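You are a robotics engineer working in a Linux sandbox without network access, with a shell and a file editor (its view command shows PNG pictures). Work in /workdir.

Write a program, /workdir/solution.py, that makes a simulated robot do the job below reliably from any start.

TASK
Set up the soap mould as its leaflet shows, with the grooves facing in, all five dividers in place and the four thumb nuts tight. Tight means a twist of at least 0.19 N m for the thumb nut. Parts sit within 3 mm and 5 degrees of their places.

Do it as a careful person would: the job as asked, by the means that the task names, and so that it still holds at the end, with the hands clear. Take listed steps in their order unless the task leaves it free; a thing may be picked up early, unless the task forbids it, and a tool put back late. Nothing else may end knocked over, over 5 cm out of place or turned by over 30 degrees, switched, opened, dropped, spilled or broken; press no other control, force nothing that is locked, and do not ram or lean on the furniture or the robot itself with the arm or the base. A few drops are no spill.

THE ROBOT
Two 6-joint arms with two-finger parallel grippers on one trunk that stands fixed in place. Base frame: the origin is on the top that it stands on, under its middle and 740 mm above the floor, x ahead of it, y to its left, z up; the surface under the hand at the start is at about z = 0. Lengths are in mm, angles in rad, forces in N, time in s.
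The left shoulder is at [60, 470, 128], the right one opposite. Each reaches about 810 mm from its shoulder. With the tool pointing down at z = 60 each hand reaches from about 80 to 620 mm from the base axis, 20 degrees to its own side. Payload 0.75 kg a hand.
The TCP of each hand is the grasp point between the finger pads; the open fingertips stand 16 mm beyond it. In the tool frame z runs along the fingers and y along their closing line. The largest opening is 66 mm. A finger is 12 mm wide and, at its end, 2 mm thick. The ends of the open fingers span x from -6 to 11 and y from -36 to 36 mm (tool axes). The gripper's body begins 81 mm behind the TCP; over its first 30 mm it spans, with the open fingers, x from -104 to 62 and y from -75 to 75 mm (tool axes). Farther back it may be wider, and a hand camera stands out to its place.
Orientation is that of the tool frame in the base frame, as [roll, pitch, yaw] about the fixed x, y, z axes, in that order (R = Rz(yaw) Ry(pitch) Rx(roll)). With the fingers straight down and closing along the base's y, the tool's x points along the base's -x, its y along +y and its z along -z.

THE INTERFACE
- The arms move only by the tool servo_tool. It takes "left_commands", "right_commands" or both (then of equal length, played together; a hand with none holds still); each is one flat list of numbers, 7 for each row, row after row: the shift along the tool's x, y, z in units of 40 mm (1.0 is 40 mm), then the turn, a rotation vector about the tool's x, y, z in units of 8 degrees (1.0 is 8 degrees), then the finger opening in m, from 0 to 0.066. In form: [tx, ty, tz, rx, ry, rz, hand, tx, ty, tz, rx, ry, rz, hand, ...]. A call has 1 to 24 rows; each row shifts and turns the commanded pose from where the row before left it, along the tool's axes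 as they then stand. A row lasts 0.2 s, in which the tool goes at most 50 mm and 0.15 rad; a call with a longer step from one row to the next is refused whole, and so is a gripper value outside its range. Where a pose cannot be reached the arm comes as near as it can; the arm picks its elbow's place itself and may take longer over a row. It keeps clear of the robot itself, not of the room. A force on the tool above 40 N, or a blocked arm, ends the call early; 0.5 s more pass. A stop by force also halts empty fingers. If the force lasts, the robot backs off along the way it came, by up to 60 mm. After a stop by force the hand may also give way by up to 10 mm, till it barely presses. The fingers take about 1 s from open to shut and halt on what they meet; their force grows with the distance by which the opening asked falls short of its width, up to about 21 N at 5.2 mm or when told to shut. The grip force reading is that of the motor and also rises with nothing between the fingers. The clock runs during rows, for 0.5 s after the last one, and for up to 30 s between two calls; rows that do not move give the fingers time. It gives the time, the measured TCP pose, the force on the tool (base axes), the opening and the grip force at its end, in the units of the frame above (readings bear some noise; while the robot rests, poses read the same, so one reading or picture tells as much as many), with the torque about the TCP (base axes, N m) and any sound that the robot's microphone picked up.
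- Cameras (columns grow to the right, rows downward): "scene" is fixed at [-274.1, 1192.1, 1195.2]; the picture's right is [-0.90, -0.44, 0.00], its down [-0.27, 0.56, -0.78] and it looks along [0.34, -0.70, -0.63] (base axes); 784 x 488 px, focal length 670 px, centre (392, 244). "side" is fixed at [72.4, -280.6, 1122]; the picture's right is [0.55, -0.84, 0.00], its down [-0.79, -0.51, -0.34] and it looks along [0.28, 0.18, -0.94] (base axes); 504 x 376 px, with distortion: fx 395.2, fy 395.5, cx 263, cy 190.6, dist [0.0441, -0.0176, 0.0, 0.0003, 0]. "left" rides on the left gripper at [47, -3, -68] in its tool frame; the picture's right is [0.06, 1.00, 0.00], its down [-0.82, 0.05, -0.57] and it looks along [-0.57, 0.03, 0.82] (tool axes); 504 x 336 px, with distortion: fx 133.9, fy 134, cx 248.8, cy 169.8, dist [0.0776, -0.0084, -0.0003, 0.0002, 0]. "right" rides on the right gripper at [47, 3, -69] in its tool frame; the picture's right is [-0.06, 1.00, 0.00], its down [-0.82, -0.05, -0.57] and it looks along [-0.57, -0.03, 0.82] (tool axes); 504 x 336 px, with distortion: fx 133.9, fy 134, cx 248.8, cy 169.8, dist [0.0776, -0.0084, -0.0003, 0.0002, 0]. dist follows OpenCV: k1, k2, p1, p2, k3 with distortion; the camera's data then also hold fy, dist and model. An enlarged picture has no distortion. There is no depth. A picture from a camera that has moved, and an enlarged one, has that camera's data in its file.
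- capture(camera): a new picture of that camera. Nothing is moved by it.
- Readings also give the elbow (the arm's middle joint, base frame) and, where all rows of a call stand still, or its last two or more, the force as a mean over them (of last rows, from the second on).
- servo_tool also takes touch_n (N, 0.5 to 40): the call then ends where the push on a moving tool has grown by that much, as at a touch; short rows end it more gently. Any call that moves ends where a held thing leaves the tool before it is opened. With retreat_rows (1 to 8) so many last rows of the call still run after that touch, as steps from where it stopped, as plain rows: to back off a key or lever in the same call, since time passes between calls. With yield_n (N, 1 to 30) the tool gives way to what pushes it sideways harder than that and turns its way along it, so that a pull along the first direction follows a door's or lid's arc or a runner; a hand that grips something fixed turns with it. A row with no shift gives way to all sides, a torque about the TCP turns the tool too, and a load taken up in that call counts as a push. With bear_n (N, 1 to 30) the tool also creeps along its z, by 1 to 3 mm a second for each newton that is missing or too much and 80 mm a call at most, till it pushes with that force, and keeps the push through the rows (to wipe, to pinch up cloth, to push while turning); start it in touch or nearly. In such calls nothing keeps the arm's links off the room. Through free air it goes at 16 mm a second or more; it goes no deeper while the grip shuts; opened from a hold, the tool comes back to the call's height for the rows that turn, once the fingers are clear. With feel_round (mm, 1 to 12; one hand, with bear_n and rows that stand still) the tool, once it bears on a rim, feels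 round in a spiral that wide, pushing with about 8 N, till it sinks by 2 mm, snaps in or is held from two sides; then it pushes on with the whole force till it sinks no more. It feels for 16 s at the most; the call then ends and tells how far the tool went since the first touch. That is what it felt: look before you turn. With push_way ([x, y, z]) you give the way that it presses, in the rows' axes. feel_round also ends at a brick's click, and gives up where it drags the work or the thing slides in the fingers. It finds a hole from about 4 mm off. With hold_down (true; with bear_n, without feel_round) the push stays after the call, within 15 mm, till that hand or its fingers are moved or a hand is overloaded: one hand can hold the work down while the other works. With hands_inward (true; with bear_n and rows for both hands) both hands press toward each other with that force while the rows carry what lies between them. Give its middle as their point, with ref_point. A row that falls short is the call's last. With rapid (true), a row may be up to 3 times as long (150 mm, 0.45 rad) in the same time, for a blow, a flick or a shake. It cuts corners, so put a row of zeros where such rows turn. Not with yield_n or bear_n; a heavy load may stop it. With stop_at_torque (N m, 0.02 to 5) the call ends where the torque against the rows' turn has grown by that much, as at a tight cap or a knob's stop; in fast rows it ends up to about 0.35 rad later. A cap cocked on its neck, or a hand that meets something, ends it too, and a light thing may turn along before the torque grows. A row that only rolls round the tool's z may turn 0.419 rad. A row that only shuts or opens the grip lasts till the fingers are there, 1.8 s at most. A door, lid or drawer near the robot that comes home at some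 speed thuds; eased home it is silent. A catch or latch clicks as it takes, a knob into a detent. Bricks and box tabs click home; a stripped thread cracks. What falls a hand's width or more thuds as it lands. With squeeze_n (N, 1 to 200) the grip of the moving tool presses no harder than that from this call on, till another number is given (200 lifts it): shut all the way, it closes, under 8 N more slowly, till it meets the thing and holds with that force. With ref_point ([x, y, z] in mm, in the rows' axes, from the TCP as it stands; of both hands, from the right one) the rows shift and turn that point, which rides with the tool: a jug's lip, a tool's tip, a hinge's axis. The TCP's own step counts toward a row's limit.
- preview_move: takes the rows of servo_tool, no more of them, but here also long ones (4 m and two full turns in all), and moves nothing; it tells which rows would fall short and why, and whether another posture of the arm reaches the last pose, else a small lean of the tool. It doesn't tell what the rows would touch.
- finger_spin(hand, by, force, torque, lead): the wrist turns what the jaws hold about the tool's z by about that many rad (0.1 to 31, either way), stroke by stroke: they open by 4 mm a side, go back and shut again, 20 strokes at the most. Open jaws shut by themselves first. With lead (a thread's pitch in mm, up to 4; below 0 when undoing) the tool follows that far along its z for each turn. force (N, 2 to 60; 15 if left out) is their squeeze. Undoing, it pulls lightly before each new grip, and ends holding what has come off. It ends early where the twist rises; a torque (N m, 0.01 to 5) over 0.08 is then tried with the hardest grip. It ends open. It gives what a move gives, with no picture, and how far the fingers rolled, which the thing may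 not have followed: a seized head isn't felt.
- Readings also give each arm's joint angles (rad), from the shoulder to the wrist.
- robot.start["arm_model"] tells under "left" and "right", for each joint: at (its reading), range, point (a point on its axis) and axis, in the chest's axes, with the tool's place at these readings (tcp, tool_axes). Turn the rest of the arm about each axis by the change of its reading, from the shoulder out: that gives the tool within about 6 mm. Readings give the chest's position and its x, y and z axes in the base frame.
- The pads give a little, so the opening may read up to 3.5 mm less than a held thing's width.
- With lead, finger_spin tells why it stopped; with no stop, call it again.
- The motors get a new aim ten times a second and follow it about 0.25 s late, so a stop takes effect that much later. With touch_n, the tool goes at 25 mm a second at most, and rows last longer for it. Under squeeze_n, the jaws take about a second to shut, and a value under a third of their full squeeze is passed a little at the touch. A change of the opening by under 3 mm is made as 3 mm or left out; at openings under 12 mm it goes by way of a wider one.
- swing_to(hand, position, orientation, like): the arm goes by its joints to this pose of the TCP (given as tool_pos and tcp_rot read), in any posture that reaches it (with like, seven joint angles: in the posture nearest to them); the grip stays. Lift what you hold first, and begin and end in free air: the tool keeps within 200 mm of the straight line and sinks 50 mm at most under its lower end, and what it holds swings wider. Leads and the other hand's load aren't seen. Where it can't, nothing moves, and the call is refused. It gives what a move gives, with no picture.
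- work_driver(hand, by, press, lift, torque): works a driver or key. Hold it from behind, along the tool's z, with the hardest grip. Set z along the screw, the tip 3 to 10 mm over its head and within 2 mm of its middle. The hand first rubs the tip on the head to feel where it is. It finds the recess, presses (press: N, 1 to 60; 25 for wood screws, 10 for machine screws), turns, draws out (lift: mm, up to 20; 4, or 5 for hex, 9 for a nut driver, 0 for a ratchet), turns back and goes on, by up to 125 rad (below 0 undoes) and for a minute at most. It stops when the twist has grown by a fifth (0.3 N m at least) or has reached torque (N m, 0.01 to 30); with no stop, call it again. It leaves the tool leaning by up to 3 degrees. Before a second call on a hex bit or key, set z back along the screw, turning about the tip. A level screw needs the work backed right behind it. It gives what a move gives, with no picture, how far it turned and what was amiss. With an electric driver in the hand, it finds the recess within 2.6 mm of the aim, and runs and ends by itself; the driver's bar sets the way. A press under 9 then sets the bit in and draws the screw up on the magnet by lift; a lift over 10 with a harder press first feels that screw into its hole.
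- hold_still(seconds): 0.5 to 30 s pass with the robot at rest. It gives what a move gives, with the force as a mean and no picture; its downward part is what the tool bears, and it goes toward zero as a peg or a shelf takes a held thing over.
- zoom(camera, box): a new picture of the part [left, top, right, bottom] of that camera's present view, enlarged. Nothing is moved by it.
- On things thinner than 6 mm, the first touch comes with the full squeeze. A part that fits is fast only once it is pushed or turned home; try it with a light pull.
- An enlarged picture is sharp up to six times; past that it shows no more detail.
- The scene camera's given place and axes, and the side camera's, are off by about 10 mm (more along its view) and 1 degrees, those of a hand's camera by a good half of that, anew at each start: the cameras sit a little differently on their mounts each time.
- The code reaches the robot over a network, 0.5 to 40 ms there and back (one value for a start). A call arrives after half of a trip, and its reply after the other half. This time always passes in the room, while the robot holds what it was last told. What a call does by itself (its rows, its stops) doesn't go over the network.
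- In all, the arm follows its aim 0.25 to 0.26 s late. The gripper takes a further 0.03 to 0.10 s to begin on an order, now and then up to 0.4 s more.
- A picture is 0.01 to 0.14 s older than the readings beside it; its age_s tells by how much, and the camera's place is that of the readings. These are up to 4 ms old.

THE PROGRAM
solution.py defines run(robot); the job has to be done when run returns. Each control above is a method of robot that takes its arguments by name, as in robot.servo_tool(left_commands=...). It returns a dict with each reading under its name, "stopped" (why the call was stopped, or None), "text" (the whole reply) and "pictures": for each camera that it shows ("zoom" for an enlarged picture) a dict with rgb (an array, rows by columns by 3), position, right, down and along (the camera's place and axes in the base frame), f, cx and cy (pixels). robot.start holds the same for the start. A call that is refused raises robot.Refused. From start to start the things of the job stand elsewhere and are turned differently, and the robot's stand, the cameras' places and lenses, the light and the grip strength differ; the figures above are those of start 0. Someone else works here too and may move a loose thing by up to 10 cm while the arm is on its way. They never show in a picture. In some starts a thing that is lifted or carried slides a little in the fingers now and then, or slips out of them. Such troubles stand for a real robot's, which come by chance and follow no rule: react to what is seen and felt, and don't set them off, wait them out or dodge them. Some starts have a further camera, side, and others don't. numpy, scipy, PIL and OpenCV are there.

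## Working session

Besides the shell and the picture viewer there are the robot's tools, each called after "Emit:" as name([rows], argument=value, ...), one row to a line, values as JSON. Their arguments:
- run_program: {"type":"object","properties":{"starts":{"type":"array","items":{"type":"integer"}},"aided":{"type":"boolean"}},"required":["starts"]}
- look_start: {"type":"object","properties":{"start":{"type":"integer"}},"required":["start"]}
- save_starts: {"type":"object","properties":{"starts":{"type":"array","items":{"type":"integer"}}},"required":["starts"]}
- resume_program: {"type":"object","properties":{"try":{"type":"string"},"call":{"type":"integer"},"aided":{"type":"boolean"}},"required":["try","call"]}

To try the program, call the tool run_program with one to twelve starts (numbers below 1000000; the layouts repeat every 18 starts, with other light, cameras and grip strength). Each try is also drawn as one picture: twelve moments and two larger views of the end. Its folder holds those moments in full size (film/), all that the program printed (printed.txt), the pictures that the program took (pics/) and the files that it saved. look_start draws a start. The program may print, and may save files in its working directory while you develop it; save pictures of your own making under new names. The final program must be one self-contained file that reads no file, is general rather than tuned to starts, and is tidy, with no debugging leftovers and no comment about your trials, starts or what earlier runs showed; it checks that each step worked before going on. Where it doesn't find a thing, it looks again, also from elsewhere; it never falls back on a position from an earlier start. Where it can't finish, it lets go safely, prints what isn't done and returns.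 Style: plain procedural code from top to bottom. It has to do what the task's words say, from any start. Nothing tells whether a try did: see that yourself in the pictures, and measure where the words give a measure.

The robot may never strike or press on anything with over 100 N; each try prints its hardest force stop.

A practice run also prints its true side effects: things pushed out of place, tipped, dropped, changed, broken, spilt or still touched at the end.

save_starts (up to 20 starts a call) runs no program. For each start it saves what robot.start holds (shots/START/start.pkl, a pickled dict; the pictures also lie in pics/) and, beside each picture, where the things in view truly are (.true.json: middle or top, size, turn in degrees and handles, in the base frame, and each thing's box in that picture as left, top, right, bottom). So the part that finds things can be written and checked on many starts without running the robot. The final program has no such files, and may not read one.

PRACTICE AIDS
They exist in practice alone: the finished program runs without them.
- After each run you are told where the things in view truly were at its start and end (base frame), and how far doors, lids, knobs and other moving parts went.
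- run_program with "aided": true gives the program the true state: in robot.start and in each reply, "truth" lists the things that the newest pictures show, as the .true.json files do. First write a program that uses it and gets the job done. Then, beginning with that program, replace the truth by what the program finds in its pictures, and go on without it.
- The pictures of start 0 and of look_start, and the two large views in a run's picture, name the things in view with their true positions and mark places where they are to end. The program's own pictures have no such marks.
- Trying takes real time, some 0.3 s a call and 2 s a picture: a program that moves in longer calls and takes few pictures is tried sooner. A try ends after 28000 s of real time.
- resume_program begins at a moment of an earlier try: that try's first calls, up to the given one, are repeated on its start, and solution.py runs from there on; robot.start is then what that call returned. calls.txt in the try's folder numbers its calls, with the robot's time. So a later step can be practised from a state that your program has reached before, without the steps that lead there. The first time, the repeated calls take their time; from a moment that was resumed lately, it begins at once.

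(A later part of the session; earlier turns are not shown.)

```bash
cd /workdir && cat src/f_find.py src/g_plan.py
```

```text
# ---------------------------------------------------------------- finding things

CELL = 2.0                                 # mm for each pixel of a plan view
FOUND = {**dict.fromkeys(JOB, 0.22), "long wall": 0.19, "short wall": 0.19}   # the least match of a part
TABLE = np.array([-260, 420, -620, 620])   # the area that is searched: x from, to, y from, to


def height_map(things, area):
    """The height of these things above the table, as a plan view."""
    heights, tops = np.zeros((int((area[3] - area[2]) / CELL), int((area[1] - area[0]) / CELL)), np.float32), []
    for thing in things:
        tops += [apply(world(thing.frame), list(product(*box.T))) for box in BOXES[thing.kind]]
    for corners in sorted(tops, key=lambda corners: corners[:, 2].max()):
        outline = cv2.convexHull(((corners[:, :2] - area[::2]) / CELL).astype(np.int32))
        cv2.fillConvexPoly(heights, outline, float(corners[:, 2].max()))
    return heights


def plan_view(views, colour, area, z, blockers):
    """The area as the views show it from above at height z: that colour's share, edges by doubled angle, brightness."""
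    x, y = np.meshgrid(np.arange(area[0], area[1], CELL), np.arange(area[2], area[3], CELL))
    grid = np.stack([x, y, z + 0 * x], -1)
    total = np.zeros((*x.shape, 5), np.float32)
    for view in views:
        uv = project(view, grid)
        inside = ((uv > 2) & (uv < view.size - 3)).all(-1)
        clear = inside[::4, ::4].copy()
        if clear.any():
            clear[clear] = ~hidden(view, grid[::4, ::4][clear], blockers)
            weight = inside * cv2.resize(cv2.erode(clear.astype(np.float32), None), x.shape[::-1])
            weight /= 1 + (norm(grid - world(view.frame)[:3, 3]) / view.f / CELL) ** 2
            rgb = sample(view.rgb, uv)
            gx, gy = (cv2.Sobel(rgb, cv2.CV_32F, *d, scale=1 / 8) for d in ((1, 0), (0, 1)))
            xx, yy, xy = (gx * gx).sum(-1), (gy * gy).sum(-1), (gx * gy).sum(-1)
            scale = weight / (xx + yy + (0.015 * rgb.sum(-1) + 2) ** 2)
            total += np.stack([weight * looks_like(rgb, colour), scale * (xx - yy), scale * 2 * xy,
                               weight * rgb.mean(-1), weight], -1)
    return total[..., :4] / (total[..., 4:] + 0.1)


def peaks(score, yaws, area, count, length, width):
    """The best places (score, x, y, yaw), each blanking a strip of this size around it."""
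    found, score = [], score.copy()
    for _ in range(count):
        row, column = np.unravel_index(score.argmax(), score.shape)
        found.append((score[row, column], area[0] + CELL * column, area[2] + CELL * row, yaws[row, column]))
        strip = cv2.boxPoints(((float(column), float(row)), (length / CELL, width / CELL), float(yaws[row, column])))
        cv2.fillConvexPoly(score, strip.round().astype(np.int32), 0)
    return found


def find_discs(plan, area, count):
    """The likeliest places of a nut in a plan view: dark spots with a brighter surround."""
    light = cv2.blur(plan[..., 3], (3, 3))
    ring = [np.roll(light, (round(10 * np.sin(a)), round(10 * np.cos(a))), (0, 1)) for a in np.arange(12) * np.pi / 6]
    contrast = np.percentile(ring, 30, axis=0) / (cv2.GaussianBlur(plan[..., 3], (0, 0), 2.5) + 15)
    score = np.maximum(np.log(contrast + 1e-3), 0) * cv2.GaussianBlur(plan[..., 0], (0, 0), 2.5)
    return peaks(score, 0 * score, area, count, 30, 30)


def find_rectangles(plan, area, length, width, count, apart):
    """The likeliest places of a top face of this size in a plan view."""
    size, side = np.array(plan.shape[1::-1]), int(np.hypot(*plan.shape[:2]))
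    long, wide = int(length / CELL / 2), max(round(width / CELL / 2), 1)
    best, yaws = np.zeros(plan.shape[:2], np.float32), np.zeros(plan.shape[:2])
    for yaw in np.arange(0, 180, 2.5):
        warp = cv2.getRotationMatrix2D(tuple(size / 2), yaw, 1)
        warp[:, 2] += (side - size) / 2
        colour, cos2, sin2, _ = cv2.split(cv2.warpAffine(plan, warp, (side, side)))
        edge = cos2 * np.float32(np.cos(2 * yaw * DEG)) + sin2 * np.float32(np.sin(2 * yaw * DEG))
        sides = cv2.blur(cv2.dilate(np.maximum(-edge, 0), np.ones((3, 1))), (2 * long + 1, 1))
        ends = cv2.blur(cv2.dilate(np.maximum(edge, 0), np.ones((1, 3))), (1, 2 * wide + 1)) + 0.1
        score = cv2.blur(colour, (2 * long - 1, 2 * wide - 1)) ** 2
        score *= np.sqrt(abs(np.roll(sides, wide, 0) * np.roll(sides, -wide, 0)))
        score *= np.sqrt(np.sqrt(np.roll(ends, long, 1) * np.roll(ends, -long, 1)))
        score = cv2.warpAffine(score, warp, tuple(size), flags=cv2.WARP_INVERSE_MAP | cv2.INTER_LINEAR)
        yaws[score > best], best = yaw, np.maximum(best, score)
    return peaks(best, yaws, area, count, *apart)


def find_mould():
    """Find the base with the fixed cameras, and move everything into its frame."""
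    views, area = [snap(camera) for camera in cell.cameras], (0, 700, -600, 600)
    given, trials = [camera.frame.T for camera in cell.cameras], []
    for _, x, y, yaw in find_rectangles(plan_view(views, "white", area, PLATE_TOP, []), area, 268, 190, 3, (22, 22)):
        base = new_thing("base", level(x, y, 0, yaw - 90))
        believe(base.frame, base.frame.T, (10, 10, 0.1), (0.01, 0.01, 3))
        free = [believe(camera.frame, T, 12, 1) for camera, T in zip(cell.cameras, given)]
        fit(views, [base], free + [base.frame], [base], 60)
        trials.append((base.match, base.frame.T, [frame.T for frame in free]))
        print("mould", round(_, 2), x, y, yaw, round(base.match, 2), base.frame.T[:3, 3])  #D
    match, place, found = max(trials, key=lambda trial: trial[0])
    if match < 0.2:
        return False
    for arm in cell.arms:
        arm.root = inv(place) @ arm.root
    note_reading(cell.reading)
    cell.base, cell.mat = new_thing("base", np.eye(4)), new_thing("mat", level(72, 0, 0))
    leaflet = new_thing("leaflet", pose((339, 0, 136), turn(31 * DEG * Y) @ turn(90 * DEG * Z)))
    cell.things = [cell.base, cell.mat, leaflet]
    for camera, view, T in zip(cell.cameras, views, found):
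        believe(camera.frame, inv(place) @ T, 8, 0.5)
        balance_white(camera, view)
        views.append(snap_across(camera, 50 * Z, 330))
    believe(cell.mat.frame, cell.mat.frame.T, (15, 15, 0.3), (0.01, 0.01, 2))
    believe(leaflet.frame, leaflet.frame.T, 5, 1.5)
    fit(views, cell.things, [item.frame for item in cell.cameras + cell.things[1:]], cell.things, 8, 4)
    show("mould", None, views, cell.things)  #D
    for camera in cell.cameras:
        camera.frame.mean = camera.frame.T
    return True


def expect_part(part, mm, degrees):
    believe(part.frame, part.frame.T, mm, degrees)
    if part.kind == "nut":
        part.frame.cov[5] = part.frame.cov[:, 5] = 1e-8 * np.eye(6)[5]


def best_views(views, T, count):
    """The views that show this place in most detail."""
    def detail(view):
        uv = project(view, T[:3, 3])
        shown = (uv > 0).all() and (uv < view.size).all() and not hidden(view, T[None, :3, 3], [])[0]
        return shown * view.f / norm(T[:3, 3] - world(view.frame)[:3, 3])
    return [view for view in sorted(views, key=detail, reverse=True)[:count] if detail(view) > 0]


def try_pose(views, kind, T, mm, degrees, tries, blockers):
    part = new_thing(kind, T)
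    expect_part(part, mm, degrees)
    fit(best_views(views, T, 7), [part], [part.frame], blockers + [part], tries)
    part.match *= ramp(part.shown, 15, 40)
    return part


def grooves_right(views, kind, T, blockers):
    """The pose of a wall, turned so that its grooves are on the side where the views show them."""
    top, vote = HALF[kind][2], 0
    spots = [((8, z), Y) for z in np.linspace(5 - top, top - 5, 4)] + [((5.5, top), Z), ((5.5, -top), -Z)] * 2
    grooves = LONG_GROOVES if kind == "long wall" else SHORT_GROOVES
    for view, side in product(best_views(views, T, 7), (1, -1)):
        S = T @ level(0, 0, 0, 90 - 90 * side)
        eye = apply(inv(S), world(view.frame)[:3, 3])
        rows = [[(g + x, *at) for x in (0, -9, 9)] for g in grooves for at, face in spots if unit(eye - (g, *at)) @ face > 0.3]
        if rows:
            points = apply(S, rows)
            uv = project(view, points)
            clear = ((uv > 1) & (uv < view.size - 2)).all(-1) & ~hidden(view, points.reshape(-1, 3), blockers).reshape(-1, 3)
            rgb = sample(view.rgb, uv)[clear.all(1)]
            contrast = norm(rgb[:, :1] - rgb[:, 1:]).min(1) / (norm(rgb).max(1) + 10)
            vote += side * (np.minimum(contrast, 0.4) - 0.12).sum()
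    print("      grooves", round(vote, 2))  #D
    return T if vote >= 0 else T @ level(0, 0, 0, 180)


def best_turn(views, part):
    """The best fit among the ways that the part could be turned in its place; one that stands is seldom overturned."""
    T, blockers = part.frame.T, others(part)
    turns, flipped = [T], T @ pose(R=turn(np.pi * X))
    if part.kind == "nut":
        leans = [(0, 0), (0, 180)] + list(product(range(0, 360, 45), (20, 48, 90, 160)))
        turns += [turned(T, swing(T[:3, 2], turn(yaw * DEG * Z) @ turn(lean * DEG * Y) @ Z), T[:3, 3]) for yaw, lean in leans]
    elif "wall" in part.kind:
        turns = [grooves_right(views, part.kind, P, blockers) for P in (T, flipped)]
    elif "divider" in part.kind and tilt(T) > 0.5:
        turns.append(flipped)
    degrees = 10 if part.kind == "nut" else 2
    trials = [try_pose(views, part.kind, P, 2.5, degrees, 6, blockers) for P in turns]
    trials[0].match += 0.07 * (abs(T[2, 2]) > 0.9 and part.kind != "nut")
    print("      turns", [round(t.match, 2) for t in trials[:4]])  #D
    best = max(trials, key=lambda trial: trial.match)
    return try_pose(views, part.kind, best.frame.T, 1.5, degrees / 2, 4, blockers)


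def likely_poses(views, kind, area, ground, lying, count):
    """Poses at which the plan view hints at a part of this kind, standing or lying on the ground."""
    rest = pose(R=turn(lying * 90 * DEG * X))
    length, width, height = abs(rest[:3, :3] @ HALF[kind]) * 2
    top = {"lid": 16, "nut": 11}.get(kind, height)
    plan = plan_view(views, SHAPES[kind][0].colour, area, ground + top, cell.things)
    if kind == "nut":
        found = find_discs(plan, area, count)
    else:
        found = find_rectangles(plan, area, length - 20 * (kind == "long wall"), width, count, (length, 22))
    return [level(x, y, ground[int((y - area[2]) / CELL), int((x - area[0]) / CELL)] + height / 2, yaw) @ rest
            for score, x, y, yaw in found if score > found[0][0] / 6]


def stands_free(part):
    """Whether the part keeps out of the things that are already known."""
    core = np.c_[apply(part.frame.T, BULK[part.kind][:, :3] * 0.8), np.zeros(len(BULK[part.kind]))]
    spine = np.c_[apply(part.frame.T, np.linspace(-X, X, 21) * (HALF[part.kind][0] - 10)), np.zeros(21)]
    return clearance(core, cell.things) > -2.5 and clearance(spine, [t for t in cell.things if t.kind == part.kind]) > 1


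def loose_parts(kinds):
    return [thing for thing in cell.things if thing.kind in kinds and not thing.place]


def missing(kind):
    return len(JOB[kind]) - sum(thing.kind == kind for thing in cell.things)


def open_numbers(kind):
    return set(range(len(JOB[kind]))) - {thing.place.number for thing in cell.things if thing.kind == kind and thing.place}


def find_in_mould(views, kind):
    """Add the missing parts of this kind that sit in their places, or on the ledges above them."""
    for number in open_numbers(kind) if missing(kind) else ():
        goal = cell.base.frame.T @ JOB[kind][number]
        trials = [try_pose(views, kind, shifted(goal, height * Z), (1.5, 1.5, 3), 2, 8, cell.things) for height in [0] + LEDGES[kind]]
        part = max(trials, key=lambda trial: trial.match)
        print("  in mould", kind, number, [round(t.match, 2) for t in trials], (part.frame.T[:3, 3] - goal[:3, 3]).round(1))  #D
        if missing(kind) and part.match > FOUND[kind] + 0.05 and stands_free(part):
            cell.things.append(best_turn(views, part))


def find_parts(views, area):
    """Add the missing parts that these views show to the known things."""
    for lying, propped in ((0, 0), (1, 0), (1, 1), (0, 1)):
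        for kind in ("lid", "long divider", "short divider", "bar", "long wall", "short wall", "nut"):
            if not missing(kind) or (lying and kind in ("lid", "nut")):
                continue
            ground = height_map([thing for thing in cell.things if propped or thing.kind in ("mat", "base")], area)
            ground = cv2.morphologyEx(ground, cv2.MORPH_OPEN, np.ones((5, 5)))
            ground = cv2.dilate(ground, np.ones((41, 41))) if propped or kind == "lid" else ground
            degrees = (15, 15, 3) if lying or propped else (3, 3, 2)
            trials = [try_pose(views, kind, T, (5, 5, 6), degrees, 24, cell.things)
                      for T in likely_poses(views, kind, area, ground, lying, missing(kind) + 3)]
            for part in sorted(trials, key=lambda trial: -trial.match):
                if missing(kind) and (kind == "nut" or part.match > 0.1 and stands_free(part)):
                    first = part.match  #D
                    part = best_turn(views, part)
                    print("  find", kind, lying, propped, part.frame.T[:3, 3].round(), round(first, 2), round(part.match, 2), part.shown)  #D
                    if part.match > FOUND[kind] and stands_free(part):
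                        cell.things.append(part)


def look_around(kind=None):
    """Find where the base and all loose parts now are; those of this kind may be in the mould."""
    for arm in cell.arms:
        park(arm)
    views = overview()
    if cell.surveys:
        cameras = [believe(camera.frame, camera.frame.mean, 1, 0.07) for camera in cell.cameras]
        fit(views, landmarks() + [cell.mat], [expect_base(6)] + cameras, cell.things, 40)
    for arm in cell.arms:
        views += survey(arm)
    cell.surveys += 1
    for part in loose_parts(JOB):
        trial = try_pose(views, part.kind, part.frame.T, 1.5, 1.5, 4, others(part))
        if trial.match < FOUND[part.kind] or gap(trial.frame.T, part.frame.T)[0] > 4:
            print("  gone", part.kind, part.frame.T[:3, 3], trial.match)  #D
            cell.things = others(part)
    if kind:
        find_in_mould(views, kind)
    find_parts(views, TABLE)
    compare()  #D


# ---------------------------------------------------------------- planning
# A part gets to its goal in legs. Each leg is one arm with one grip, and ends at the goal,
# on a free spot where the part can stand, or in the air where the other hand takes it.

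HOVER = 45


def new_grip(T, width, cost, final):
    return Record(T=T @ pose(-PAD), width=width, cost=cost, final=final)


def slab_grips(kind, offsets, depth):
    grips = []
    for side_up, x, facing, lean in product((0, 90, 180, 270), offsets, (0, 180), range(-48, 49, 8)):
        wide, deep = HALF[kind][1:] if side_up % 180 == 0 else HALF[kind][:0:-1]
        z = max(deep - depth, 4 - deep + 5 * abs(np.sin(lean * DEG)))
        T = pose(R=turn(side_up * DEG * X)) @ hand_pose(x, 0, z, facing, lean)
        grips.append(new_grip(T, 2 * wide, (lean / 50) ** 2 + (x / 40) ** 2, side_up == 0))
    return grips


GRIPS = {"long wall": slab_grips("long wall", (-27, -14, 14, 27), 12),
         "short wall": slab_grips("short wall", (-38, -9, 0, 9, 38), 12),
         "long divider": slab_grips("long divider", (-30, -14, 14, 30), 8),
         "short divider": slab_grips("short divider", (-40, -8, 0, 8, 40), 7),
         "bar": slab_grips("bar", (-25, 0, 25), 7),
         "lid": [new_grip(hand_pose(0, 0, 15, facing, lean), 28.6, (lean / 25) ** 2, True)
                 for facing, lean in product(range(0, 360, 15), range(-32, 33, 8))],
         "nut": [new_grip(hand_pose(0, 0, 1.5 - 2 * (lean == 0), facing, lean) @ pose((lean == 0) * X), 25.2,
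                          abs(lean) / 150, lean == 0) for facing, lean in product(range(0, 360, 15), range(-180, 180, 12))]}


def new_place(T, use, cost, number=None):
    return Record(frame=new_frame(T, cell.base.frame if use == "goal" else None), use=use, cost=cost, number=number)


def free_spots(part):
    """Places where the part could stand clear of everything else."""
    heights, margin = height_map(others(part), TABLE), np.ones((13, 13), np.uint8)
    firm = height_map([thing for thing in others(part) if thing.kind in ("mat", "base", "lid")], TABLE)
    free = (cv2.dilate(heights, margin) - cv2.erode(firm, margin) < 0.5) & (heights < LID_TOP + 4)
    rests = [(np.eye(4), 3)] + [(pose(R=turn(lean * DEG * Y)), 5) for lean in (90, 180) if part.kind == "nut"]
    spots = []
    for (rest, cost), x, y, yaw in product(rests, range(-140, 200, 35), range(-175, 246, 35), range(0, 360, 45)):
        points = apply(level(x, y, 0, yaw) @ rest, BULK[part.kind][:, :3])
        column, row = ((points[:, :2] - TABLE[::2]) / CELL).astype(int).T
        if (points[:, :2] > (-165, -195)).all() and free[row, column].all() and np.ptp(heights[row, column]) < 0.5:
            T = level(x, y, heights[row[0], column[0]] - points[:, 2].min(), yaw) @ rest
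            spots.append(new_place(T, "rest", cost + np.hypot(x, y) / 400))
    return sorted(spots, key=lambda spot: norm(spot.frame.T[:2, 3]))[:120 * len(rests) + 120]


def meeting_points():
    middle = sum(shoulder_of(arm) for arm in cell.arms) / 2
    return [new_place(level(-40, middle[1], 150, yaw) @ pose(R=turn(side_up * DEG * X)), "air", 7)
            for yaw, side_up in product(range(0, 360, 45), range(0, 360, 45))]


def open_goals(kind):
    """The places that are still empty. Where a rod is at the end of the reach, its nut goes on leaning a little."""
    goals = []
    for number in open_numbers(kind):
        T = JOB[kind][number]
        if kind == "nut":
            wrist = T[:3, 3] + (HAND + 35) * Z
            home = min((apply(inv(cell.base.frame.T), shoulder_of(arm)) - wrist for arm in cell.arms), key=norm)
            T = turned(T, np.clip((norm(home) - 595) / HAND, 0, 0.08) * unit(np.cross(Z, home)), T[:3, 3])
        spins = {"nut": range(0, 360, 30), "long wall": [0], "short wall": [0]}.get(kind, (0, 180))
        goals += [new_place(T @ level(0, 0, 0, spin), "goal", 0, number) for spin in spins]
    return goals


def way_is_clear(part, place):
    """Whether no other loose part lies in this place or above it."""
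    spine = apply(world(place.frame), np.linspace(-X, X, 21) * HALF[part.kind][0])
    balls = np.array([(x, y, z + height, 3) for x, y, z in spine for height in range(0, LEDGES[part.kind][0], 8)])
    return clearance(balls, [other for other in loose_parts(JOB) if other is not part]) > 0


def strain(arm, tools):
    """How awkward each of these tool poses is for the arm; infinite where it is out of reach."""
    span = norm(wrist_of(tools) - shoulder_of(arm))
    cost, near = np.full(span.shape, np.inf), (span < 602) & (span > 220) & (tools[..., 2, 2] < -0.55)
    if near.any():
        q = joints_for(arm, tools[near])
        slack = np.minimum(q - JOINT_LOW, JOINT_HIGH - q).min(-1)
        cost[near] = np.where(slack < 0, np.inf, ramp(slack, 0.25, 0) ** 2 + 3 * ramp(span[near], 560, 602) ** 3)
    return cost + (1 + tools[..., 2, 2])


def leg_costs(part, grips, place):
    """For each arm and grip, the cost of having the part at this place; poses that failed before cost more."""
    tools = world(place.frame) @ np.array([grip.T for grip in grips])
    raised = tools.copy()
    raised[:, 2, 3] += {"goal": LEDGES[part.kind][0] + 8, "air": 0}.get(place.use, HOVER)
    cost = np.array([grip.cost / 4 if place.use != "goal" else grip.cost if grip.final else np.inf for grip in grips])
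    for T in cell.failed:
        cost += 1.2 * ((norm(tools[:, :3, 3] - T[:3, 3]) < 12) & (tools[:, :3, 0] @ T[:3, 0] > 0.95))
    return [cost + strain(arm, np.array([tools, raised])).max(0) for arm in cell.arms]


def approach_opening(grip):
    return min(grip.width + 14, 66)


def crowding(arm, part, grip, place):
    """The cost of how near the hand comes to other things when it has the part at this place."""
    T = world(place.frame) @ grip.T
    balls = np.vstack([moved_balls(T, hand_balls(approach_opening(grip))), link_balls(arm, T)[:6]])
    balls[:, 3] = np.minimum(1.4 * balls[:, 3], balls[:, 3] + 5)
    if clearance(balls + (0, 0, 1.5, 0), others(part)) < 0:
        return np.inf
    least = min(clearance(balls + (0, 0, height, 0), others(part)) for height in (6, 24))
    return 2 * ramp(least, 6, 0) ** 2 if least > 0 else np.inf


def hands_apart(giver, taker):
    return ball_gap(*(moved_balls(grip.T, hand_balls(approach_opening(grip))) for grip in (giver, taker))) > 14


def plan_legs(part, holder=None):
    """The cost of bringing the part to an open goal, and the cheapest legs (arm, grip, place).

    A part that an arm holds already begins with that arm and the grip that it has.
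    """
    grips = ([holder.grip] if holder else []) + GRIPS[part.kind]
    places = [new_place(world(part.frame), "start", np.inf)]
    places += [goal for goal in open_goals(part.kind) if way_is_clear(part, goal)]
    if "divider" not in part.kind:
        places += free_spots(part)
    if part.kind not in ("lid", "nut"):
        places += meeting_points()
    use, toll = np.array([place.use for place in places]), np.array([place.cost for place in places])
    cost, checked = np.stack([leg_costs(part, grips, place) for place in places], -1), set()
    if holder:
        first = int(holder is cell.arms[1])
        cost[:, :, 0], cost[first, 0, 0], checked = np.inf, 0, {(first, 0, 0)}
    for _ in range(1500):
        ahead = np.where(use == "goal", 0, np.inf) * np.ones((2, 1))
        for _ in range(4):
            leaving = cost + (ahead + toll)[:, None]
            taking = cost + leaving.min(2, keepdims=True)
            best = taking.min(1)
            ahead = np.where(use == "goal", 0, np.where(use == "air", best[::-1], best.min(0)))
        if not np.isfinite(ahead[0, 0]):
            break
        legs, steps, at, sound = [], [], 0, True
        while use[at] != "goal" and sound:
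            a = 1 - a if use[at] == "air" else best[:, at].argmin()
            g = taking[a, :, at].argmin()
            if use[at] == "air" and not hands_apart(legs[-1][1], grips[g]):
                cost[a, g, at], sound = np.inf, False
            steps += [(a, g, at), (a, g, leaving[a, g].argmin())]
            at = steps[-1][2]
            legs.append((cell.arms[a], grips[g], places[at]))
        fresh = set(steps) - checked
        for a, g, p in fresh:
            cost[a, g, p] += crowding(cell.arms[a], part, grips[g], places[p])
        checked |= fresh
        if sound and not fresh:
            return ahead[0, 0], legs
    return np.inf, []
```

```bash
cd /workdir && cat src/h_hand.py
```

```text
# ---------------------------------------------------------------- taking

def close_views(arm, part, all_round=True):
    T, reach = world(part.frame), HALF[part.kind][0]
    views = [snap(arm.camera), snap(arm.camera, T[:3, 3], 2.5)]
    if all_round and reach > 20:
        ends = apply(T, [(-reach, 0, 0), (reach, 0, 0)])
        views.append(snap(arm.camera, ends[np.argmin(ends @ arm.frame.T[:3, 0])], 3))
    return views + [snap_across(camera, T[:3, 3], 2 * reach + 70) for camera in cell.cameras if all_round]


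def inspect(arm, part, views, mm, degrees):
    """Fit a part, the base and the hand to these views, widely if need be; tells whether the part was there."""
    marks, slopes, trials = [thing for thing in landmarks() if thing is not part], expect_tool(arm), []
    free = [arm.frame, part.frame, cell.base.frame] + [believe(camera.frame, camera.frame.mean, 1, 0.07) for camera in cell.cameras]
    part_seen = base_seen = True
    for tries in (16, 64):
        expect_part(part, *(np.multiply(spread, 1 if part_seen else 4) for spread in (mm, degrees)))
        expect_base(0.5 if base_seen else 3)
        fit(views, [part, cell.mat] + marks, free, cell.things, tries)
        show("inspect" + "P" * (not part_seen) + "B" * (not base_seen), arm, views, [part, cell.mat] + marks, part)  #D
        match = borne_out([part])
        trials.append((match + borne_out(marks) - 0.03 * len(trials), match, [(frame.T, frame.spread) for frame in free]))
        for frame in free:
            frame.T = frame.mean
        part_seen, base_seen = match > 0.27, borne_out(marks) > 0.25 or sum(mark.shown for mark in marks) < 300
        if part_seen and base_seen:
            break
    _, match, found = max(trials, key=lambda trial: trial[0])
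    if match < (0.11 if part is arm.load and gripping(arm, arm.grip.width) else FOUND[part.kind] - 0.03):
        return False
    for frame, (T, spread) in zip(free, found):
        frame.T, frame.spread = T, spread
    learn(arm, slopes)
    return True


def hang(part, frame):
    """Let the part ride on another frame, or on none."""
    part.frame.T, part.frame.parent = inv(world(frame)) @ world(part.frame), frame


def forget(part):
    print("   LOST", part.kind)  #D
    cell.things = others(part)
    for arm in cell.arms:
        if arm.load is part:
            arm.load = None
    return False


def gripping(arm, width):
    return max(width - 4.5, 0.8) < arm.width < width + 2.5


def close_on(arm, part, grip):
    """Shut the fingers; tells whether they hold something of the right width."""
    set_opening(arm, 0)
    print("   closed", arm.width, cell.reading[arm.name + "_finger_force"])  #D
    if not gripping(arm, grip.width):
        set_opening(arm, approach_opening(grip))
        return False
    hang(part, arm.frame)
    held = part.frame.T
    if part.kind not in ("nut", "lid"):
        held = turned(held, swing(held[:3, :3] @ grip.T[:3, 1], Y), PAD)
    part.frame.T = shifted(held, -apply(held, apply(grip.T, PAD))[1] * Y)
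    arm.load, arm.grip = part, Record(**vars(grip))
    return True


def check_load(arm):
    """Look at how the part sits in the fingers; tells whether it was seen there."""
    part = arm.load
    if arm.width < 0.8:
        return forget(part)
    seen = inspect(arm, part, close_views(arm, part), (2.5, 0.6, 2.5), (1.5, 3, 1.2))
    arm.grip.T = inv(part.frame.T)
    return seen


def close_in(arm, part, grip, way):
    """Come to the grip from this side, with a last look on the way; tells whether the part is still there."""
    arm.opening = approach_opening(grip)
    before = world(part.frame)
    move(arm, shifted(before @ grip.T, 26 * way), 5)
    if not inspect(arm, part, close_views(arm, part, False), 1, 0.5) or gap(before, world(part.frame))[0] > 3.5:
        return False
    target = world(part.frame) @ grip.T
    arrived = all(move(arm, shifted(target, back * way), 5) for back in (14, 0))
    print("   at grip", (to_vec(inv(target) @ arm.frame.T) / U).round(1), true_of(part))  #D
    return arrived


def take(arm, part, grip):
    """Pick the part up from where it rests, unless it turns out to lie otherwise than planned for."""
    before = world(part.frame)
    park(other_arm(arm))
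    set_opening(arm, 66)
    travel(arm, shifted(before @ grip.T, HOVER * Z))
    views = close_views(arm, part)
    if not inspect(arm, part, views, 2.5, 4 if part.kind == "nut" else 1.5):
        return forget(part)
    checked = best_turn(views, part)
    if gap(checked.frame.T, part.frame.T)[1] > 0.15:
        part.frame.T = checked.frame.T
    distance, angle = gap(before, part.frame.T)
    if distance > 8 or angle > 0.3:
        print("   CHANGED", distance, angle, true_of(part))  #D
        return False
    held = close_in(arm, part, grip, Z) and close_on(arm, part, grip)
    rise(arm, HOVER)
    if not held:
        cell.failed.append(before @ grip.T)
        return forget(part)
    return True


def hand_over(giver, place, grip):
    """Hold the part out at this place, and take it there with the other hand."""
    part, taker = giver.load, other_arm(giver)
    travel(giver, tool_for(giver, place, 0))
    if not check_load(giver):
        return False
    set_opening(taker, 66)
    travel(taker, world(part.frame) @ grip.T @ pose(-60 * Z))
    way = -taker.frame.T[:3, 2]
    taken = (inspect(taker, part, close_views(taker, part), 2, 1) and close_in(taker, part, grip, way)
             and close_on(taker, part, grip))
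    if taken:
        giver.load = None
        set_opening(giver, approach_opening(giver.grip))
    else:
        cell.failed.append(world(place.frame) @ grip.T)
    free = giver if taken else taker
    move(free, free.frame.T @ pose(-70 * Z), 6)
    park(free)
    return taken


# ---------------------------------------------------------------- placing

def misfit(part, place, height=0):
    """How far the part's ends are from where they would be so high above the place: sideways and upward."""
    ends = np.array([(0, 0, -8), (0, 0, 0)] if part.kind == "nut" else [(-1, 0, 0), (1, 0, 0)] * HALF[part.kind])
    if part.kind == "lid":
        ends = ends / 2
    off = apply(world(part.frame), ends) - apply(world(place.frame), ends)
    return norm(off[:, :2]).max(), off[:, 2].max() - height


def height_over(part, place):
    return world(part.frame)[2, 3] - world(place.frame)[2, 3]


def tool_for(arm, place, height):
    """The tool's pose that puts the held part so high above the place."""
    return shifted(world(place.frame), height * Z) @ inv(arm.load.frame.T)


def line_up(arm, place, height, within):
    """Bring the held part down to this height above the place, by looking and correcting."""
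    travel(arm, tool_for(arm, place, height + 14))
    for _ in range(4):
        grip = arm.grip.T
        if not check_load(arm) or gap(grip, arm.grip.T)[1] > 0.15:
            return False
        if height_over(arm.load, place) < height + 6:
            sideways, upward = misfit(arm.load, place, height)
            print("   line up", round(sideways, 2), round(upward, 2), true_of(arm.load))  #D
            if sideways < within:
                break
            move(arm, tool_for(arm, place, height + 12), 5)
        for above in (6, 0):
            move(arm, tool_for(arm, place, height + above), 3)
    return True


def lower(arm, place, height, step, circling=0):
    """Take the held part straight to this height above the place, circling by the wrist so that it slips past edges."""
    start, path = height_over(arm.load, place), []
    for k, z in enumerate(np.linspace(start, height, int(abs(start - height) / step) + 2)[1:]):
        P = tool_for(arm, place, z)
        sway = P[:3, :2] @ (np.cos(1.25 * k), np.sin(1.25 * k)) / HAND + P[:3, 2] * np.sin(0.77 * k) / 250
        path.append(turned(P, circling * sway, wrist_of(P)))
    drive(arm, path + [tool_for(arm, place, height)])
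    print("      lower", round(height, 1), (world(arm.load.frame)[:3, 3] - world(place.frame)[:3, 3] - height * Z).round(1), cell.reading[arm.name + "_wrist_force"])  #D


def pass_ledge(arm, place, ledge):
    """Work the held part down past a ledge, and whatever catches it above that; tells whether both its ends went by."""
    catch = ledge
    for circling in (1.2, 2, 2.8, 2):
        if abs(height_over(arm.load, place) - catch - 3) > 3 or circling > 1.2:
            lower(arm, place, catch + 3, 2.5, 0.5)
        lower(arm, place, catch - 6, 0.3, circling)
        if not check_load(arm):
            return False
        print("   ledge", ledge, catch, circling, np.round(misfit(arm.load, place, ledge), 1))  #D
        upper_end, middle = misfit(arm.load, place)[1], height_over(arm.load, place)
        if upper_end < ledge - 2.5:
            return True
        catch = middle if middle > max(ledge + 5, catch - 2.5) else ledge
    return False


def let_go(arm):
    part, arm.load = arm.load, None
    hang(part, None)
    set_opening(arm, approach_opening(arm.grip))


def seat(arm, place):
    """Set the held part home; the lid, which nothing guides, is then slid to the middle."""
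    lower(arm, place, THREAD * (arm.load.kind == "nut") - 2, 1.5, 0.8)
    for _ in range(4 * (arm.load.kind == "lid")):
        if not check_load(arm) or misfit(arm.load, place)[0] < 1:
            break
        nudge(arm, tool_for(arm, place, 0))


def sits_in(part, place):
    """Whether the part is down in this place; there, rods and grooves hold all but the lid to it."""
    sideways, upward = misfit(part, place)
    print("   left", round(sideways, 1), round(upward, 1), true_of(part)) if sideways < 20 else 0  #D
    return (sideways < (2.3 if part.kind == "lid" else 6) and upward < {"bar": 8, "nut": 10}.get(part.kind, 3.5)
            and tilt(world(part.frame)) < 0.25)


def count_as_placed(part, place, arm):
    hang(part, cell.base.frame)
    if part.kind != "nut":
        off = np.clip(part.frame.T[:3, 3] - place.frame.T[:3, 3], -1.5, 1.5) * (0.6, 0.6, 0)
        part.frame.T = shifted(place.frame.T, off)
    part.place, part.arm, part.twist = place, arm, 0


def check_placed(arm, part, place):
    """Look from up to two heights whether a part that was let go sits where it should."""
    for height in (HOVER, 30):
        rise(arm, height)
        seen = inspect(arm, part, close_views(arm, part), 1.5, 1)
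        if seen and sits_in(part, place):
            return count_as_placed(part, place, arm)
    forget(part)


def insert(arm, place):
    """Put the held part into its place in the mould."""
    part, ledges = arm.load, LEDGES[arm.load.kind]
    park(other_arm(arm))
    if not (line_up(arm, place, ledges[0] + 4, 1.3) and all(pass_ledge(arm, place, ledge) for ledge in ledges)):
        if arm.load and height_over(part, place) < ledges[0] + 10:
            cell.failed.append(tool_for(arm, place, 0))
            lower(arm, place, ledges[0] + 14, 2, 1)
        return
    seat(arm, place)
    if not arm.load:
        return
    let_go(arm)
    if part.kind == "nut":
        count_as_placed(part, place, arm)
        screw_down(part, [SNUG])
    else:
        check_placed(arm, part, place)


def set_down(arm, place):
    """Stand the held part on a free spot, to take it anew."""
    part = arm.load
    park(other_arm(arm))
    if not line_up(arm, place, 8, 4):
        return False
    lower(arm, place, -1.5, 2)
    let_go(arm)
    rise(arm, HOVER)
    return inspect(arm, part, close_views(arm, part), 2, 1.5) or forget(part)


def put_aside(arm):
    """Lower what the hand holds, as it hangs, onto the mat where there is most room, and let go."""
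    part, T = arm.load, arm.frame.T
    lowest = apply(world(part.frame), BULK[part.kind][:, :3])[:, 2].min()
    spots = [pose((x, y, T[2, 3] - lowest + MAT_TOP), T[:3, :3]) for x in range(-60, 200, 40) for y in range(-380, 381, 40)]
    spots = [P for P in spots if np.isfinite(strain(arm, P[None])[0])] or [T]
    spot = max(spots, key=lambda P: min(room_at(arm, shifted(P, 20 * Z)), 19) - gap(P, T)[0] / 200)
    travel(arm, shifted(spot, 25 * Z))
    move(arm, spot, 3)
    let_go(arm)
    rise(arm, HOVER)
    forget(part)


# ---------------------------------------------------------------- the nuts

TIGHT = 0.21    # N m; the 0.19 that is asked for, and a margin for the reading's noise
SNUG = 0.12     # N m; a nut that takes this much is down on its bar
STROKE = 2.7    # how far the wrist turns to either side


def twist(arm):
    """The torque with which the wrist turns the hand clockwise, its own friction included."""
    return -np.dot(cell.reading[arm.name + "_moment"], read_pose(cell.reading, arm.name)[:3, 2])


def nut_grip(nut, offset):
    """The tool's pose along a nut's rod, turned as it is now, with the nut so far along the pads."""
    tool = nut.arm.frame.T
    R = turn(swing(tool[:3, 2], -world(nut.place.frame)[:3, 2])) @ tool[:3, :3]
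    return pose(world(nut.frame)[:3, 3], R) @ pose((-offset, 0, -15))


def face_nut(nut, offset):
    """Set the open fingers evenly round a nut on its rod; tells whether the nut is there."""
    arm = nut.arm
    nut.frame.T = level(*nut.place.frame.T[:2, 3], nut.frame.T[2, 3])
    if not inspect(arm, nut, close_views(arm, nut, False), (0.3, 0.3, 1.5), 0.5):
        return False
    T = nut_grip(nut, offset)
    off = apply(inv(T), arm.frame.T[:3, 3])
    if abs(off[2]) > 2.5 or norm(off[:2]) > 4:
        move(arm, T, 3)
    for _ in range(3):
        if norm(apply(inv(T), arm.frame.T[:3, 3])[:2]) > 0.7:
            nudge(arm, T)
    print("   nut", round(height_over(nut, nut.place), 1), "in hand", apply(inv(arm.frame.T), world(nut.frame)[:3, 3]).round(1), true_of(nut))  #D
    return True


def tighten(nut):
    """Turn a nut on in small steps till the fingers slip on it, and note the twist that it took."""
    arm, idle, twists = nut.arm, [], []
    for _ in range(4):
        roll(arm, 0.03, 0.4)
        idle.append(twist(arm))
    set_opening(arm, 0)
    while len(twists) < 14 and sum(value > 0.15 for value in twists) < 4 and gripping(arm, 25.2):
        roll(arm, 0.035, 0.4)
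        twists.append(twist(arm) - np.mean(idle))
    set_opening(arm, 39)
    nut.twist = np.mean(sorted(twists + [0] * 3)[-3:])
    print("   TWIST", round(nut.twist, 3), np.round(idle, 2), np.round(twists, 2), arm.frame.T[:3, 3])  #D


def screw_down(nut, aims):
    """Run a nut down its rod in long strokes, the last ones slow, and tighten it till it meets one aim after another.

    The open fingers start round the nut.
    """
    arm, seated = nut.arm, nut.twist > SNUG
    for _ in range(14):
        if not seated or arm.q[5] > STROKE - 0.7:
            roll(arm, -STROKE - arm.q[5], 0.4)
        if not face_nut(nut, 3 if seated else 0.5):
            break
        if seated:
            tighten(nut)
            seated = nut.twist > SNUG
            if nut.twist > aims[0]:
                break
            aims = aims[1:] or aims
        else:
            set_opening(arm, 0)
            near = height_over(nut, nut.place) < 2.2
            seated = not roll(arm, 2 * STROKE, 0.12 if near else 0.3, stop_at_torque=0.15 if near else 0.25)
            set_opening(arm, 39)
    rise(arm, HOVER)
    if not inspect(arm, nut, close_views(arm, nut), (0.3, 0.3, 1.5), 0.5):
        forget(nut)
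    elif height_over(nut, nut.place) > 2.5:
        nut.twist = 0


def go_over(nut):
    """Come back to a nut that is on its rod, and tighten it."""
    arm = nut.arm
    park(other_arm(arm))
    set_opening(arm, 39)
    tools = np.array([world(nut.place.frame) @ hand_pose(0, 0, 15, facing) for facing in range(0, 360, 20)])
    T = shifted(tools[np.argmin(abs(joints_for(arm, tools)[:, 5]))], height_over(nut, nut.place) * Z)
    travel(arm, shifted(T, 24 * Z))
    if inspect(arm, nut, close_views(arm, nut), (0.3, 0.3, 1.5), 0.5):
        for height in (12, 0):
            move(arm, shifted(nut_grip(nut, 3), height * Z), 4)
        screw_down(nut, [TIGHT + 0.06, TIGHT + 0.04, TIGHT + 0.02, TIGHT])
    else:
        forget(nut)
```

```bash
cd /workdir && cat src/i_main.py src/z_dev.py main.py mk.sh sm.sh; ls v runs
```

```text
# ---------------------------------------------------------------- the job

def get_ready(robot):
    """Find the mould, calibrate both arms against it and find the parts; tells whether the mould was found."""
    start = robot.start
    cell.robot = robot
    cell.arms = [new_arm(start, name) for name in ("left", "right")]
    cell.cameras = [new_camera(name, picture, new_frame(camera_pose(picture)))
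                    for name, picture in start["pictures"].items() if name in ("scene", "side")]
    note_reading(start)
    for higher in (0, 70, 140):
        for arm in cell.arms:
            park(arm, higher)
        if find_mould():
            for arm in cell.arms:
                calibrate(arm)
                park(arm)
            look_around()
            return True
    return False


def carry_on(arm):
    """Take the part that this arm holds to the end of its leg."""
    part = arm.load
    if not check_load(arm) and arm.load:
        rise(arm, 40)
        if not check_load(arm) and arm.load:
            put_aside(arm)
    if not arm.load:
        return
    cost, legs = plan_legs(part, arm)
    print("CARRY", part.kind, round(cost, 1), *map(desc, legs))  #D
    if not legs:
        put_aside(arm)
    elif legs[0][2].use == "air":
        hand_over(arm, legs[0][2], legs[1][1])
    elif legs[0][2].use == "rest":
        set_down(arm, legs[0][2])
    else:
        insert(arm, legs[0][2])


def look_again(kind):
    """Look around, and count the parts of this kind that turn out to sit in their places."""
    look_around(kind)
    for part in loose_parts([kind]):
        for place in open_goals(kind):
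            if not part.place and sits_in(part, place):
                count_as_placed(part, place, min(cell.arms, key=lambda arm: norm(shoulder_of(arm) - part.frame.T[:3, 3])))


def fetch(kind):
    """Pick up the loose part of this kind that is easiest to place; without one, look again."""
    plans = [(*plan_legs(part), part) for part in loose_parts([kind])]
    cost, legs, part = min(plans, key=lambda plan: plan[0], default=(np.inf, [], None))
    if legs:
        print("PLAN", kind, part.frame.T[:3, 3], round(cost, 1), *map(desc, legs))  #D
        take(legs[0][0], part, legs[0][1])
    else:
        look_again(kind)


def do_step(kind):
    """Place all parts of one kind, looking around again whenever one is lost; tells whether they are in place."""
    surveys = cell.surveys
    for _ in range(10 + 8 * len(JOB[kind])):
        if not open_numbers(kind) or cell.surveys > surveys + 8:
            break
        known, holders = len(cell.things), [arm for arm in cell.arms if arm.load]
        if holders:
            carry_on(holders[0])
        else:
            fetch(kind)
        if len(cell.things) < known and not any(arm.load for arm in cell.arms):
            look_again(kind)
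        checkpoint(kind)  #D
    return not open_numbers(kind)


def placed_nuts():
    return [thing for thing in cell.things if thing.kind == "nut" and thing.place]


def set_up_mould():
    for kind in JOB:
        if not do_step(kind):
            return
    for round_number in range(3):
        for nut in placed_nuts():
            if round_number == 0 or nut.twist <= TIGHT:
                go_over(nut)
        if missing("nut"):
            look_again("nut")
            do_step("nut")


def finish():
    """Let go of what is still held, take the hands clear and tell what isn't done."""
    for arm in cell.arms:
        if arm.load:
            put_aside(arm)
        park(arm)
    undone = [f"{len(open_numbers(kind))} x {kind} not in place" for kind in JOB if open_numbers(kind)]
    undone += [f"a nut took only {nut.twist:.2f} N m" for nut in placed_nuts() if nut.twist < 0.19]
    print("Not done: " + "; ".join(undone) if undone else "The mould is set up.")
    print("Twists of the nuts, N m:", *(f"{nut.twist:.2f}" for nut in placed_nuts()))


def run(robot):
    try:
        if get_ready(robot):
            set_up_mould()
        else:
            print("The mould's base was not found.")
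    except robot.Refused as refusal:
        print("A move was refused:", refusal)
    finish()

# ---------------------------------------------------------------- dev
import pickle,os,time,sys
np.set_printoptions(precision=2,suppress=True,linewidth=170)
DEV=Record(calls=0,n=0,t0=time.time(),pics=True,truth=None)
def draw(view,things,blockers=None,k=1.0,balls=False):
    im=cv2.resize(np.clip(view.rgb*min(2,110/view.rgb.mean()),0,255).astype(np.uint8)[...,::-1],None,fx=k,fy=k,interpolation=cv2.INTER_CUBIC)
    for t in things:
        for sh in t.shapes:
            s=seen_edges(view,t,sh,blockers if blockers is not None else cell.things)
            for p,r in zip(s.uv,s.rim):
                cv2.circle(im,tuple(np.round(((p+.5)*k-.5)*16).astype(int)),9,(0,255,0) if r else (255,0,255),-1,cv2.LINE_AA,4)
    if balls:
        u,v=np.meshgrid(np.arange(0,view.size[0],6),np.arange(0,view.size[1],6));uv=np.c_[u.ravel(),v.ravel()]
        h=hidden(view,apply(world(view.frame),np.c_[(uv-view.centre)/view.f,np.ones(len(uv))]*3000),[])
        for p in uv[h]: cv2.circle(im,tuple((p*k).astype(int)),1,(0,0,255),-1)
    return im
def stack(ims,cols):
    h=max(i.shape[0] for i in ims);w=max(i.shape[1] for i in ims);rows=-(-len(ims)//cols);M=np.zeros((h*rows,w*cols,3),np.uint8)
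    for k,i in enumerate(ims):M[k//cols*h:k//cols*h+i.shape[0],k%cols*w:k%cols*w+i.shape[1]]=i
    return M
U=np.r_[1,1,1,DEG,DEG,DEG]
def show(tag,arm,views,things,part=None):
    DEV.n+=1
    txt=f"[{DEV.n} c{DEV.calls}] {tag} "+' '.join(f"{t.kind}:{t.match:.2f}/{t.shown}" for t in things if t.shown and (t.place is None or t.match<.2))
    if arm: txt+=f" {arm.name} d{(to_vec(inv(arm.frame.mean)@arm.frame.T)/U).round(1)}"
    if part: txt+=f" part d{(to_vec(inv(part.frame.mean)@part.frame.T)/U).round(1)}"
    print(txt)
    if DEV.pics:
        os.makedirs('o',exist_ok=True)
        cv2.imwrite(f'o/{DEV.n:03d}.jpg',stack([draw(v,things,k=620/v.size[0]) for v in views[:6]],min(len(views),3) if len(views)!=4 else 2),[cv2.IMWRITE_JPEG_QUALITY,88])
class Counted:
    def __init__(s,robot): sys.stdout=open('log.txt','w',buffering=1);s.r=robot;s.start=robot.start;s.Refused=robot.Refused
    def __getattr__(s,n):
        f=getattr(s.r,n)
        def g(**k):
            r=f(**k);DEV.calls+=1
            if r.get('truth'): DEV.truth=r['truth']
            return r
        return g
def pack(views): return [Record(**{**vars(v),'rgb':v.rgb.astype(np.float16)}) for v in views]
def unpack(views): return [Record(**{**vars(v),'rgb':v.rgb.astype(np.float32)}) for v in views]
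def checkpoint(name,**extra):
    note_reading(cell.robot.hold_still(seconds=0.5))
    state={k:v for k,v in vars(cell).items() if k!='robot'};f=os.path.abspath(f'ck_{DEV.calls}.pkl')
    pickle.dump(dict(cell=state,calls=DEV.calls,n=DEV.n,name=name,**extra),open(f,'wb'));print('CHECKPOINT',name,'call',DEV.calls,'t',cell.reading['clock'],'real',round(time.time()-DEV.t0),'cpu',round(time.process_time()))
    open('/workdir/cks.txt','a').write(f+' '+' '.join(map(str,ck_key(cell.reading)))+'\n')
def ck_key(r): return [r['clock'],*r['left_tool_pos'],*r['right_tool_pos']]
def find_ck(start):
    k=os.getcwd().split('_start')[1].split('_')[0]
    L=[l.split() for l in open('/workdir/cks.txt') if f'_start{k}/' in l or f'_start{k}_' in l]
    best=min(L[::-1],key=lambda l:abs(np.array(l[1:],float)-ck_key(start)).sum());print('RESUME',best,ck_key(start));return best[0]
def restore(path,robot=None):
    d=pickle.load(open(path,'rb'));vars(cell).update(d['cell']);cell.robot=robot;DEV.calls=d['calls'];DEV.n=d['n']
    for t in cell.things:
        t.shapes=SHAPES[t.kind]
        if hasattr(t,'goal'):
            t.place=None
            if t.goal is not None: t.place=new_place(JOB[t.kind][t.goal],'goal',0,t.goal);t.frame.parent=cell.things[0].frame
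            del t.goal
    cell.base,cell.mat=cell.things[:2]
    return d
NAME={'long mould wall':'long wall','short mould wall':'short wall','clamp bar':'bar','mould lid':'lid','thumb nut':'nut'}
def truth(i):
    import glob,json
    T={}
    for f in glob.glob(f'/workdir/shots/{i%18}/pics/*.true.json'):
        for t in json.load(open(f))['things']: T[(t['name'],tuple(t['centre']))]=t
    y0=[t['centre'][1] for t in T.values() if t['name']=='long divider'][0]+300
    return [(NAME.get(t['name'],t['name']),pose(np.array(t['centre'])-(313,y0,0),turn(Z*t['yaw']*DEG)),t['tilt']) for k,t in sorted(T.items())]
def add_truth(i):
    for k,T,t in truth(i):
        if t>10 and k!='nut': T=T@pose(R=turn(t*DEG*X))
        cell.things.append(new_thing(k,T))
def desc(leg):
    arm,g,p=leg;T=world(p.frame);pad=apply(g.T,PAD);z=g.T[:3,2]
    return f"{arm.name[0]}[x{pad[0]:.0f} l{np.degrees(np.arccos(np.clip(-z[2],-1,1))):.0f}]>{p.use}({T[0,3]:.0f},{T[1,3]:.0f},{T[2,3]:.0f} y{np.degrees(np.arctan2(T[1,0],T[0,0])):.0f} t{tilt(T)/DEG:.0f})"
def start_no(): return int(os.getcwd().split('_start')[1].split('_')[0])
def true_things():
    y0=[0,0,0,0,-100,-100,0,-50,0,-100,0,50,0,0,0,0,-100,-100][start_no()%18]-5-100*(start_no()%18==0)
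    return [(NAME.get(t['name'],t['name']),np.array(t['centre'])-(313,y0,0),t['yaw'],t['tilt']) for t in DEV.truth or []]
def true_of(part):
    c=[e for e in true_things() if e[0]==part.kind]
    if not c: return 'no truth'
    F=world(part.frame);k,p,y,t=min(c,key=lambda e:norm(e[1]-F[:3,3]))
    return f"truth {p} y{y:.0f} t{t} est-truth {(F[:3,3]-p).round(1)} y{np.degrees(np.arctan2(F[1,0],F[0,0])):.1f} t{tilt(F)/DEG:.1f}"
def compare():
    for p in loose_parts(JOB):
        s=true_of(p)
        if s!='no truth' and min(norm(e[1]-world(p.frame)[:3,3]) for e in true_things() if e[0]==p.kind)>4: print('  COMPARE',p.kind,round(p.match,2),s)
    print('  missing',[k for k in JOB if missing(k)])
_run=run
def run(robot):
    robot=Counted(robot)
    try:
        if robot.start['clock']>1:
            restore(find_ck(robot.start),robot);set_up_mould();finish()
        else: _run(robot)
    finally:
        print('END call',DEV.calls,'t',cell.reading['clock'],'real',round(time.time()-DEV.t0),'cpu',round(time.process_time()))
#!/bin/bash
cd /workdir; cat src/[a-y]_*.py src/z_dev.py "$@" > solution.py && python -c "import solution"
#!/bin/bash
# sm.sh RUN : events of each start
for d in /workdir/runs/$1_start*; do echo "=== ${d##*/} $(ls $d/pics | grep -c side | sed 's/^0$/noside/;s/^[0-9]*$//') $(grep END $d/log.txt) grip $(grep -m1 closed $d/log.txt | awk '{print $3}')"; grep -E "LOST|CHANGED|STOPPED|gone|COMPARE|missing \['|Not done|Twists|refused" $d/log.txt | grep -v "torque grew" | cut -c1-170; done
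runs:
002_start1
003_start1
004_start1
005_start0
005_start10
005_start11
006_start11
009_start1
010_start0
010_start1
010_start2
010_start3
010_start4
010_start5
010_start6
010_start7
010_start8
011_start10
011_start11
011_start12
011_start13
011_start14
011_start15
011_start16
011_start17
011_start9
012_start1
012_start4
013_start1
014_start1
014_start4
015_start4
016_start13
016_start2
017_start4
018_start4
019_start4
020_start4
021_start18
021_start19
021_start20
021_start21
021_start22
021_start23
021_start24
021_start25
021_start26
022_start26
023_start27
023_start28
023_start29
023_start30
023_start31
023_start32
023_start33
023_start34
023_start35

v:
T1.pkl
a.png
a.txt
a1.py
b.png
b.txt
cal.pkl
cams.pkl
col.pkl
f1.py
f2.py
j1.py
j2.py
n1.py
n2.py
o.jpg
o.png
o2.png
p1.py
plans.txt
```

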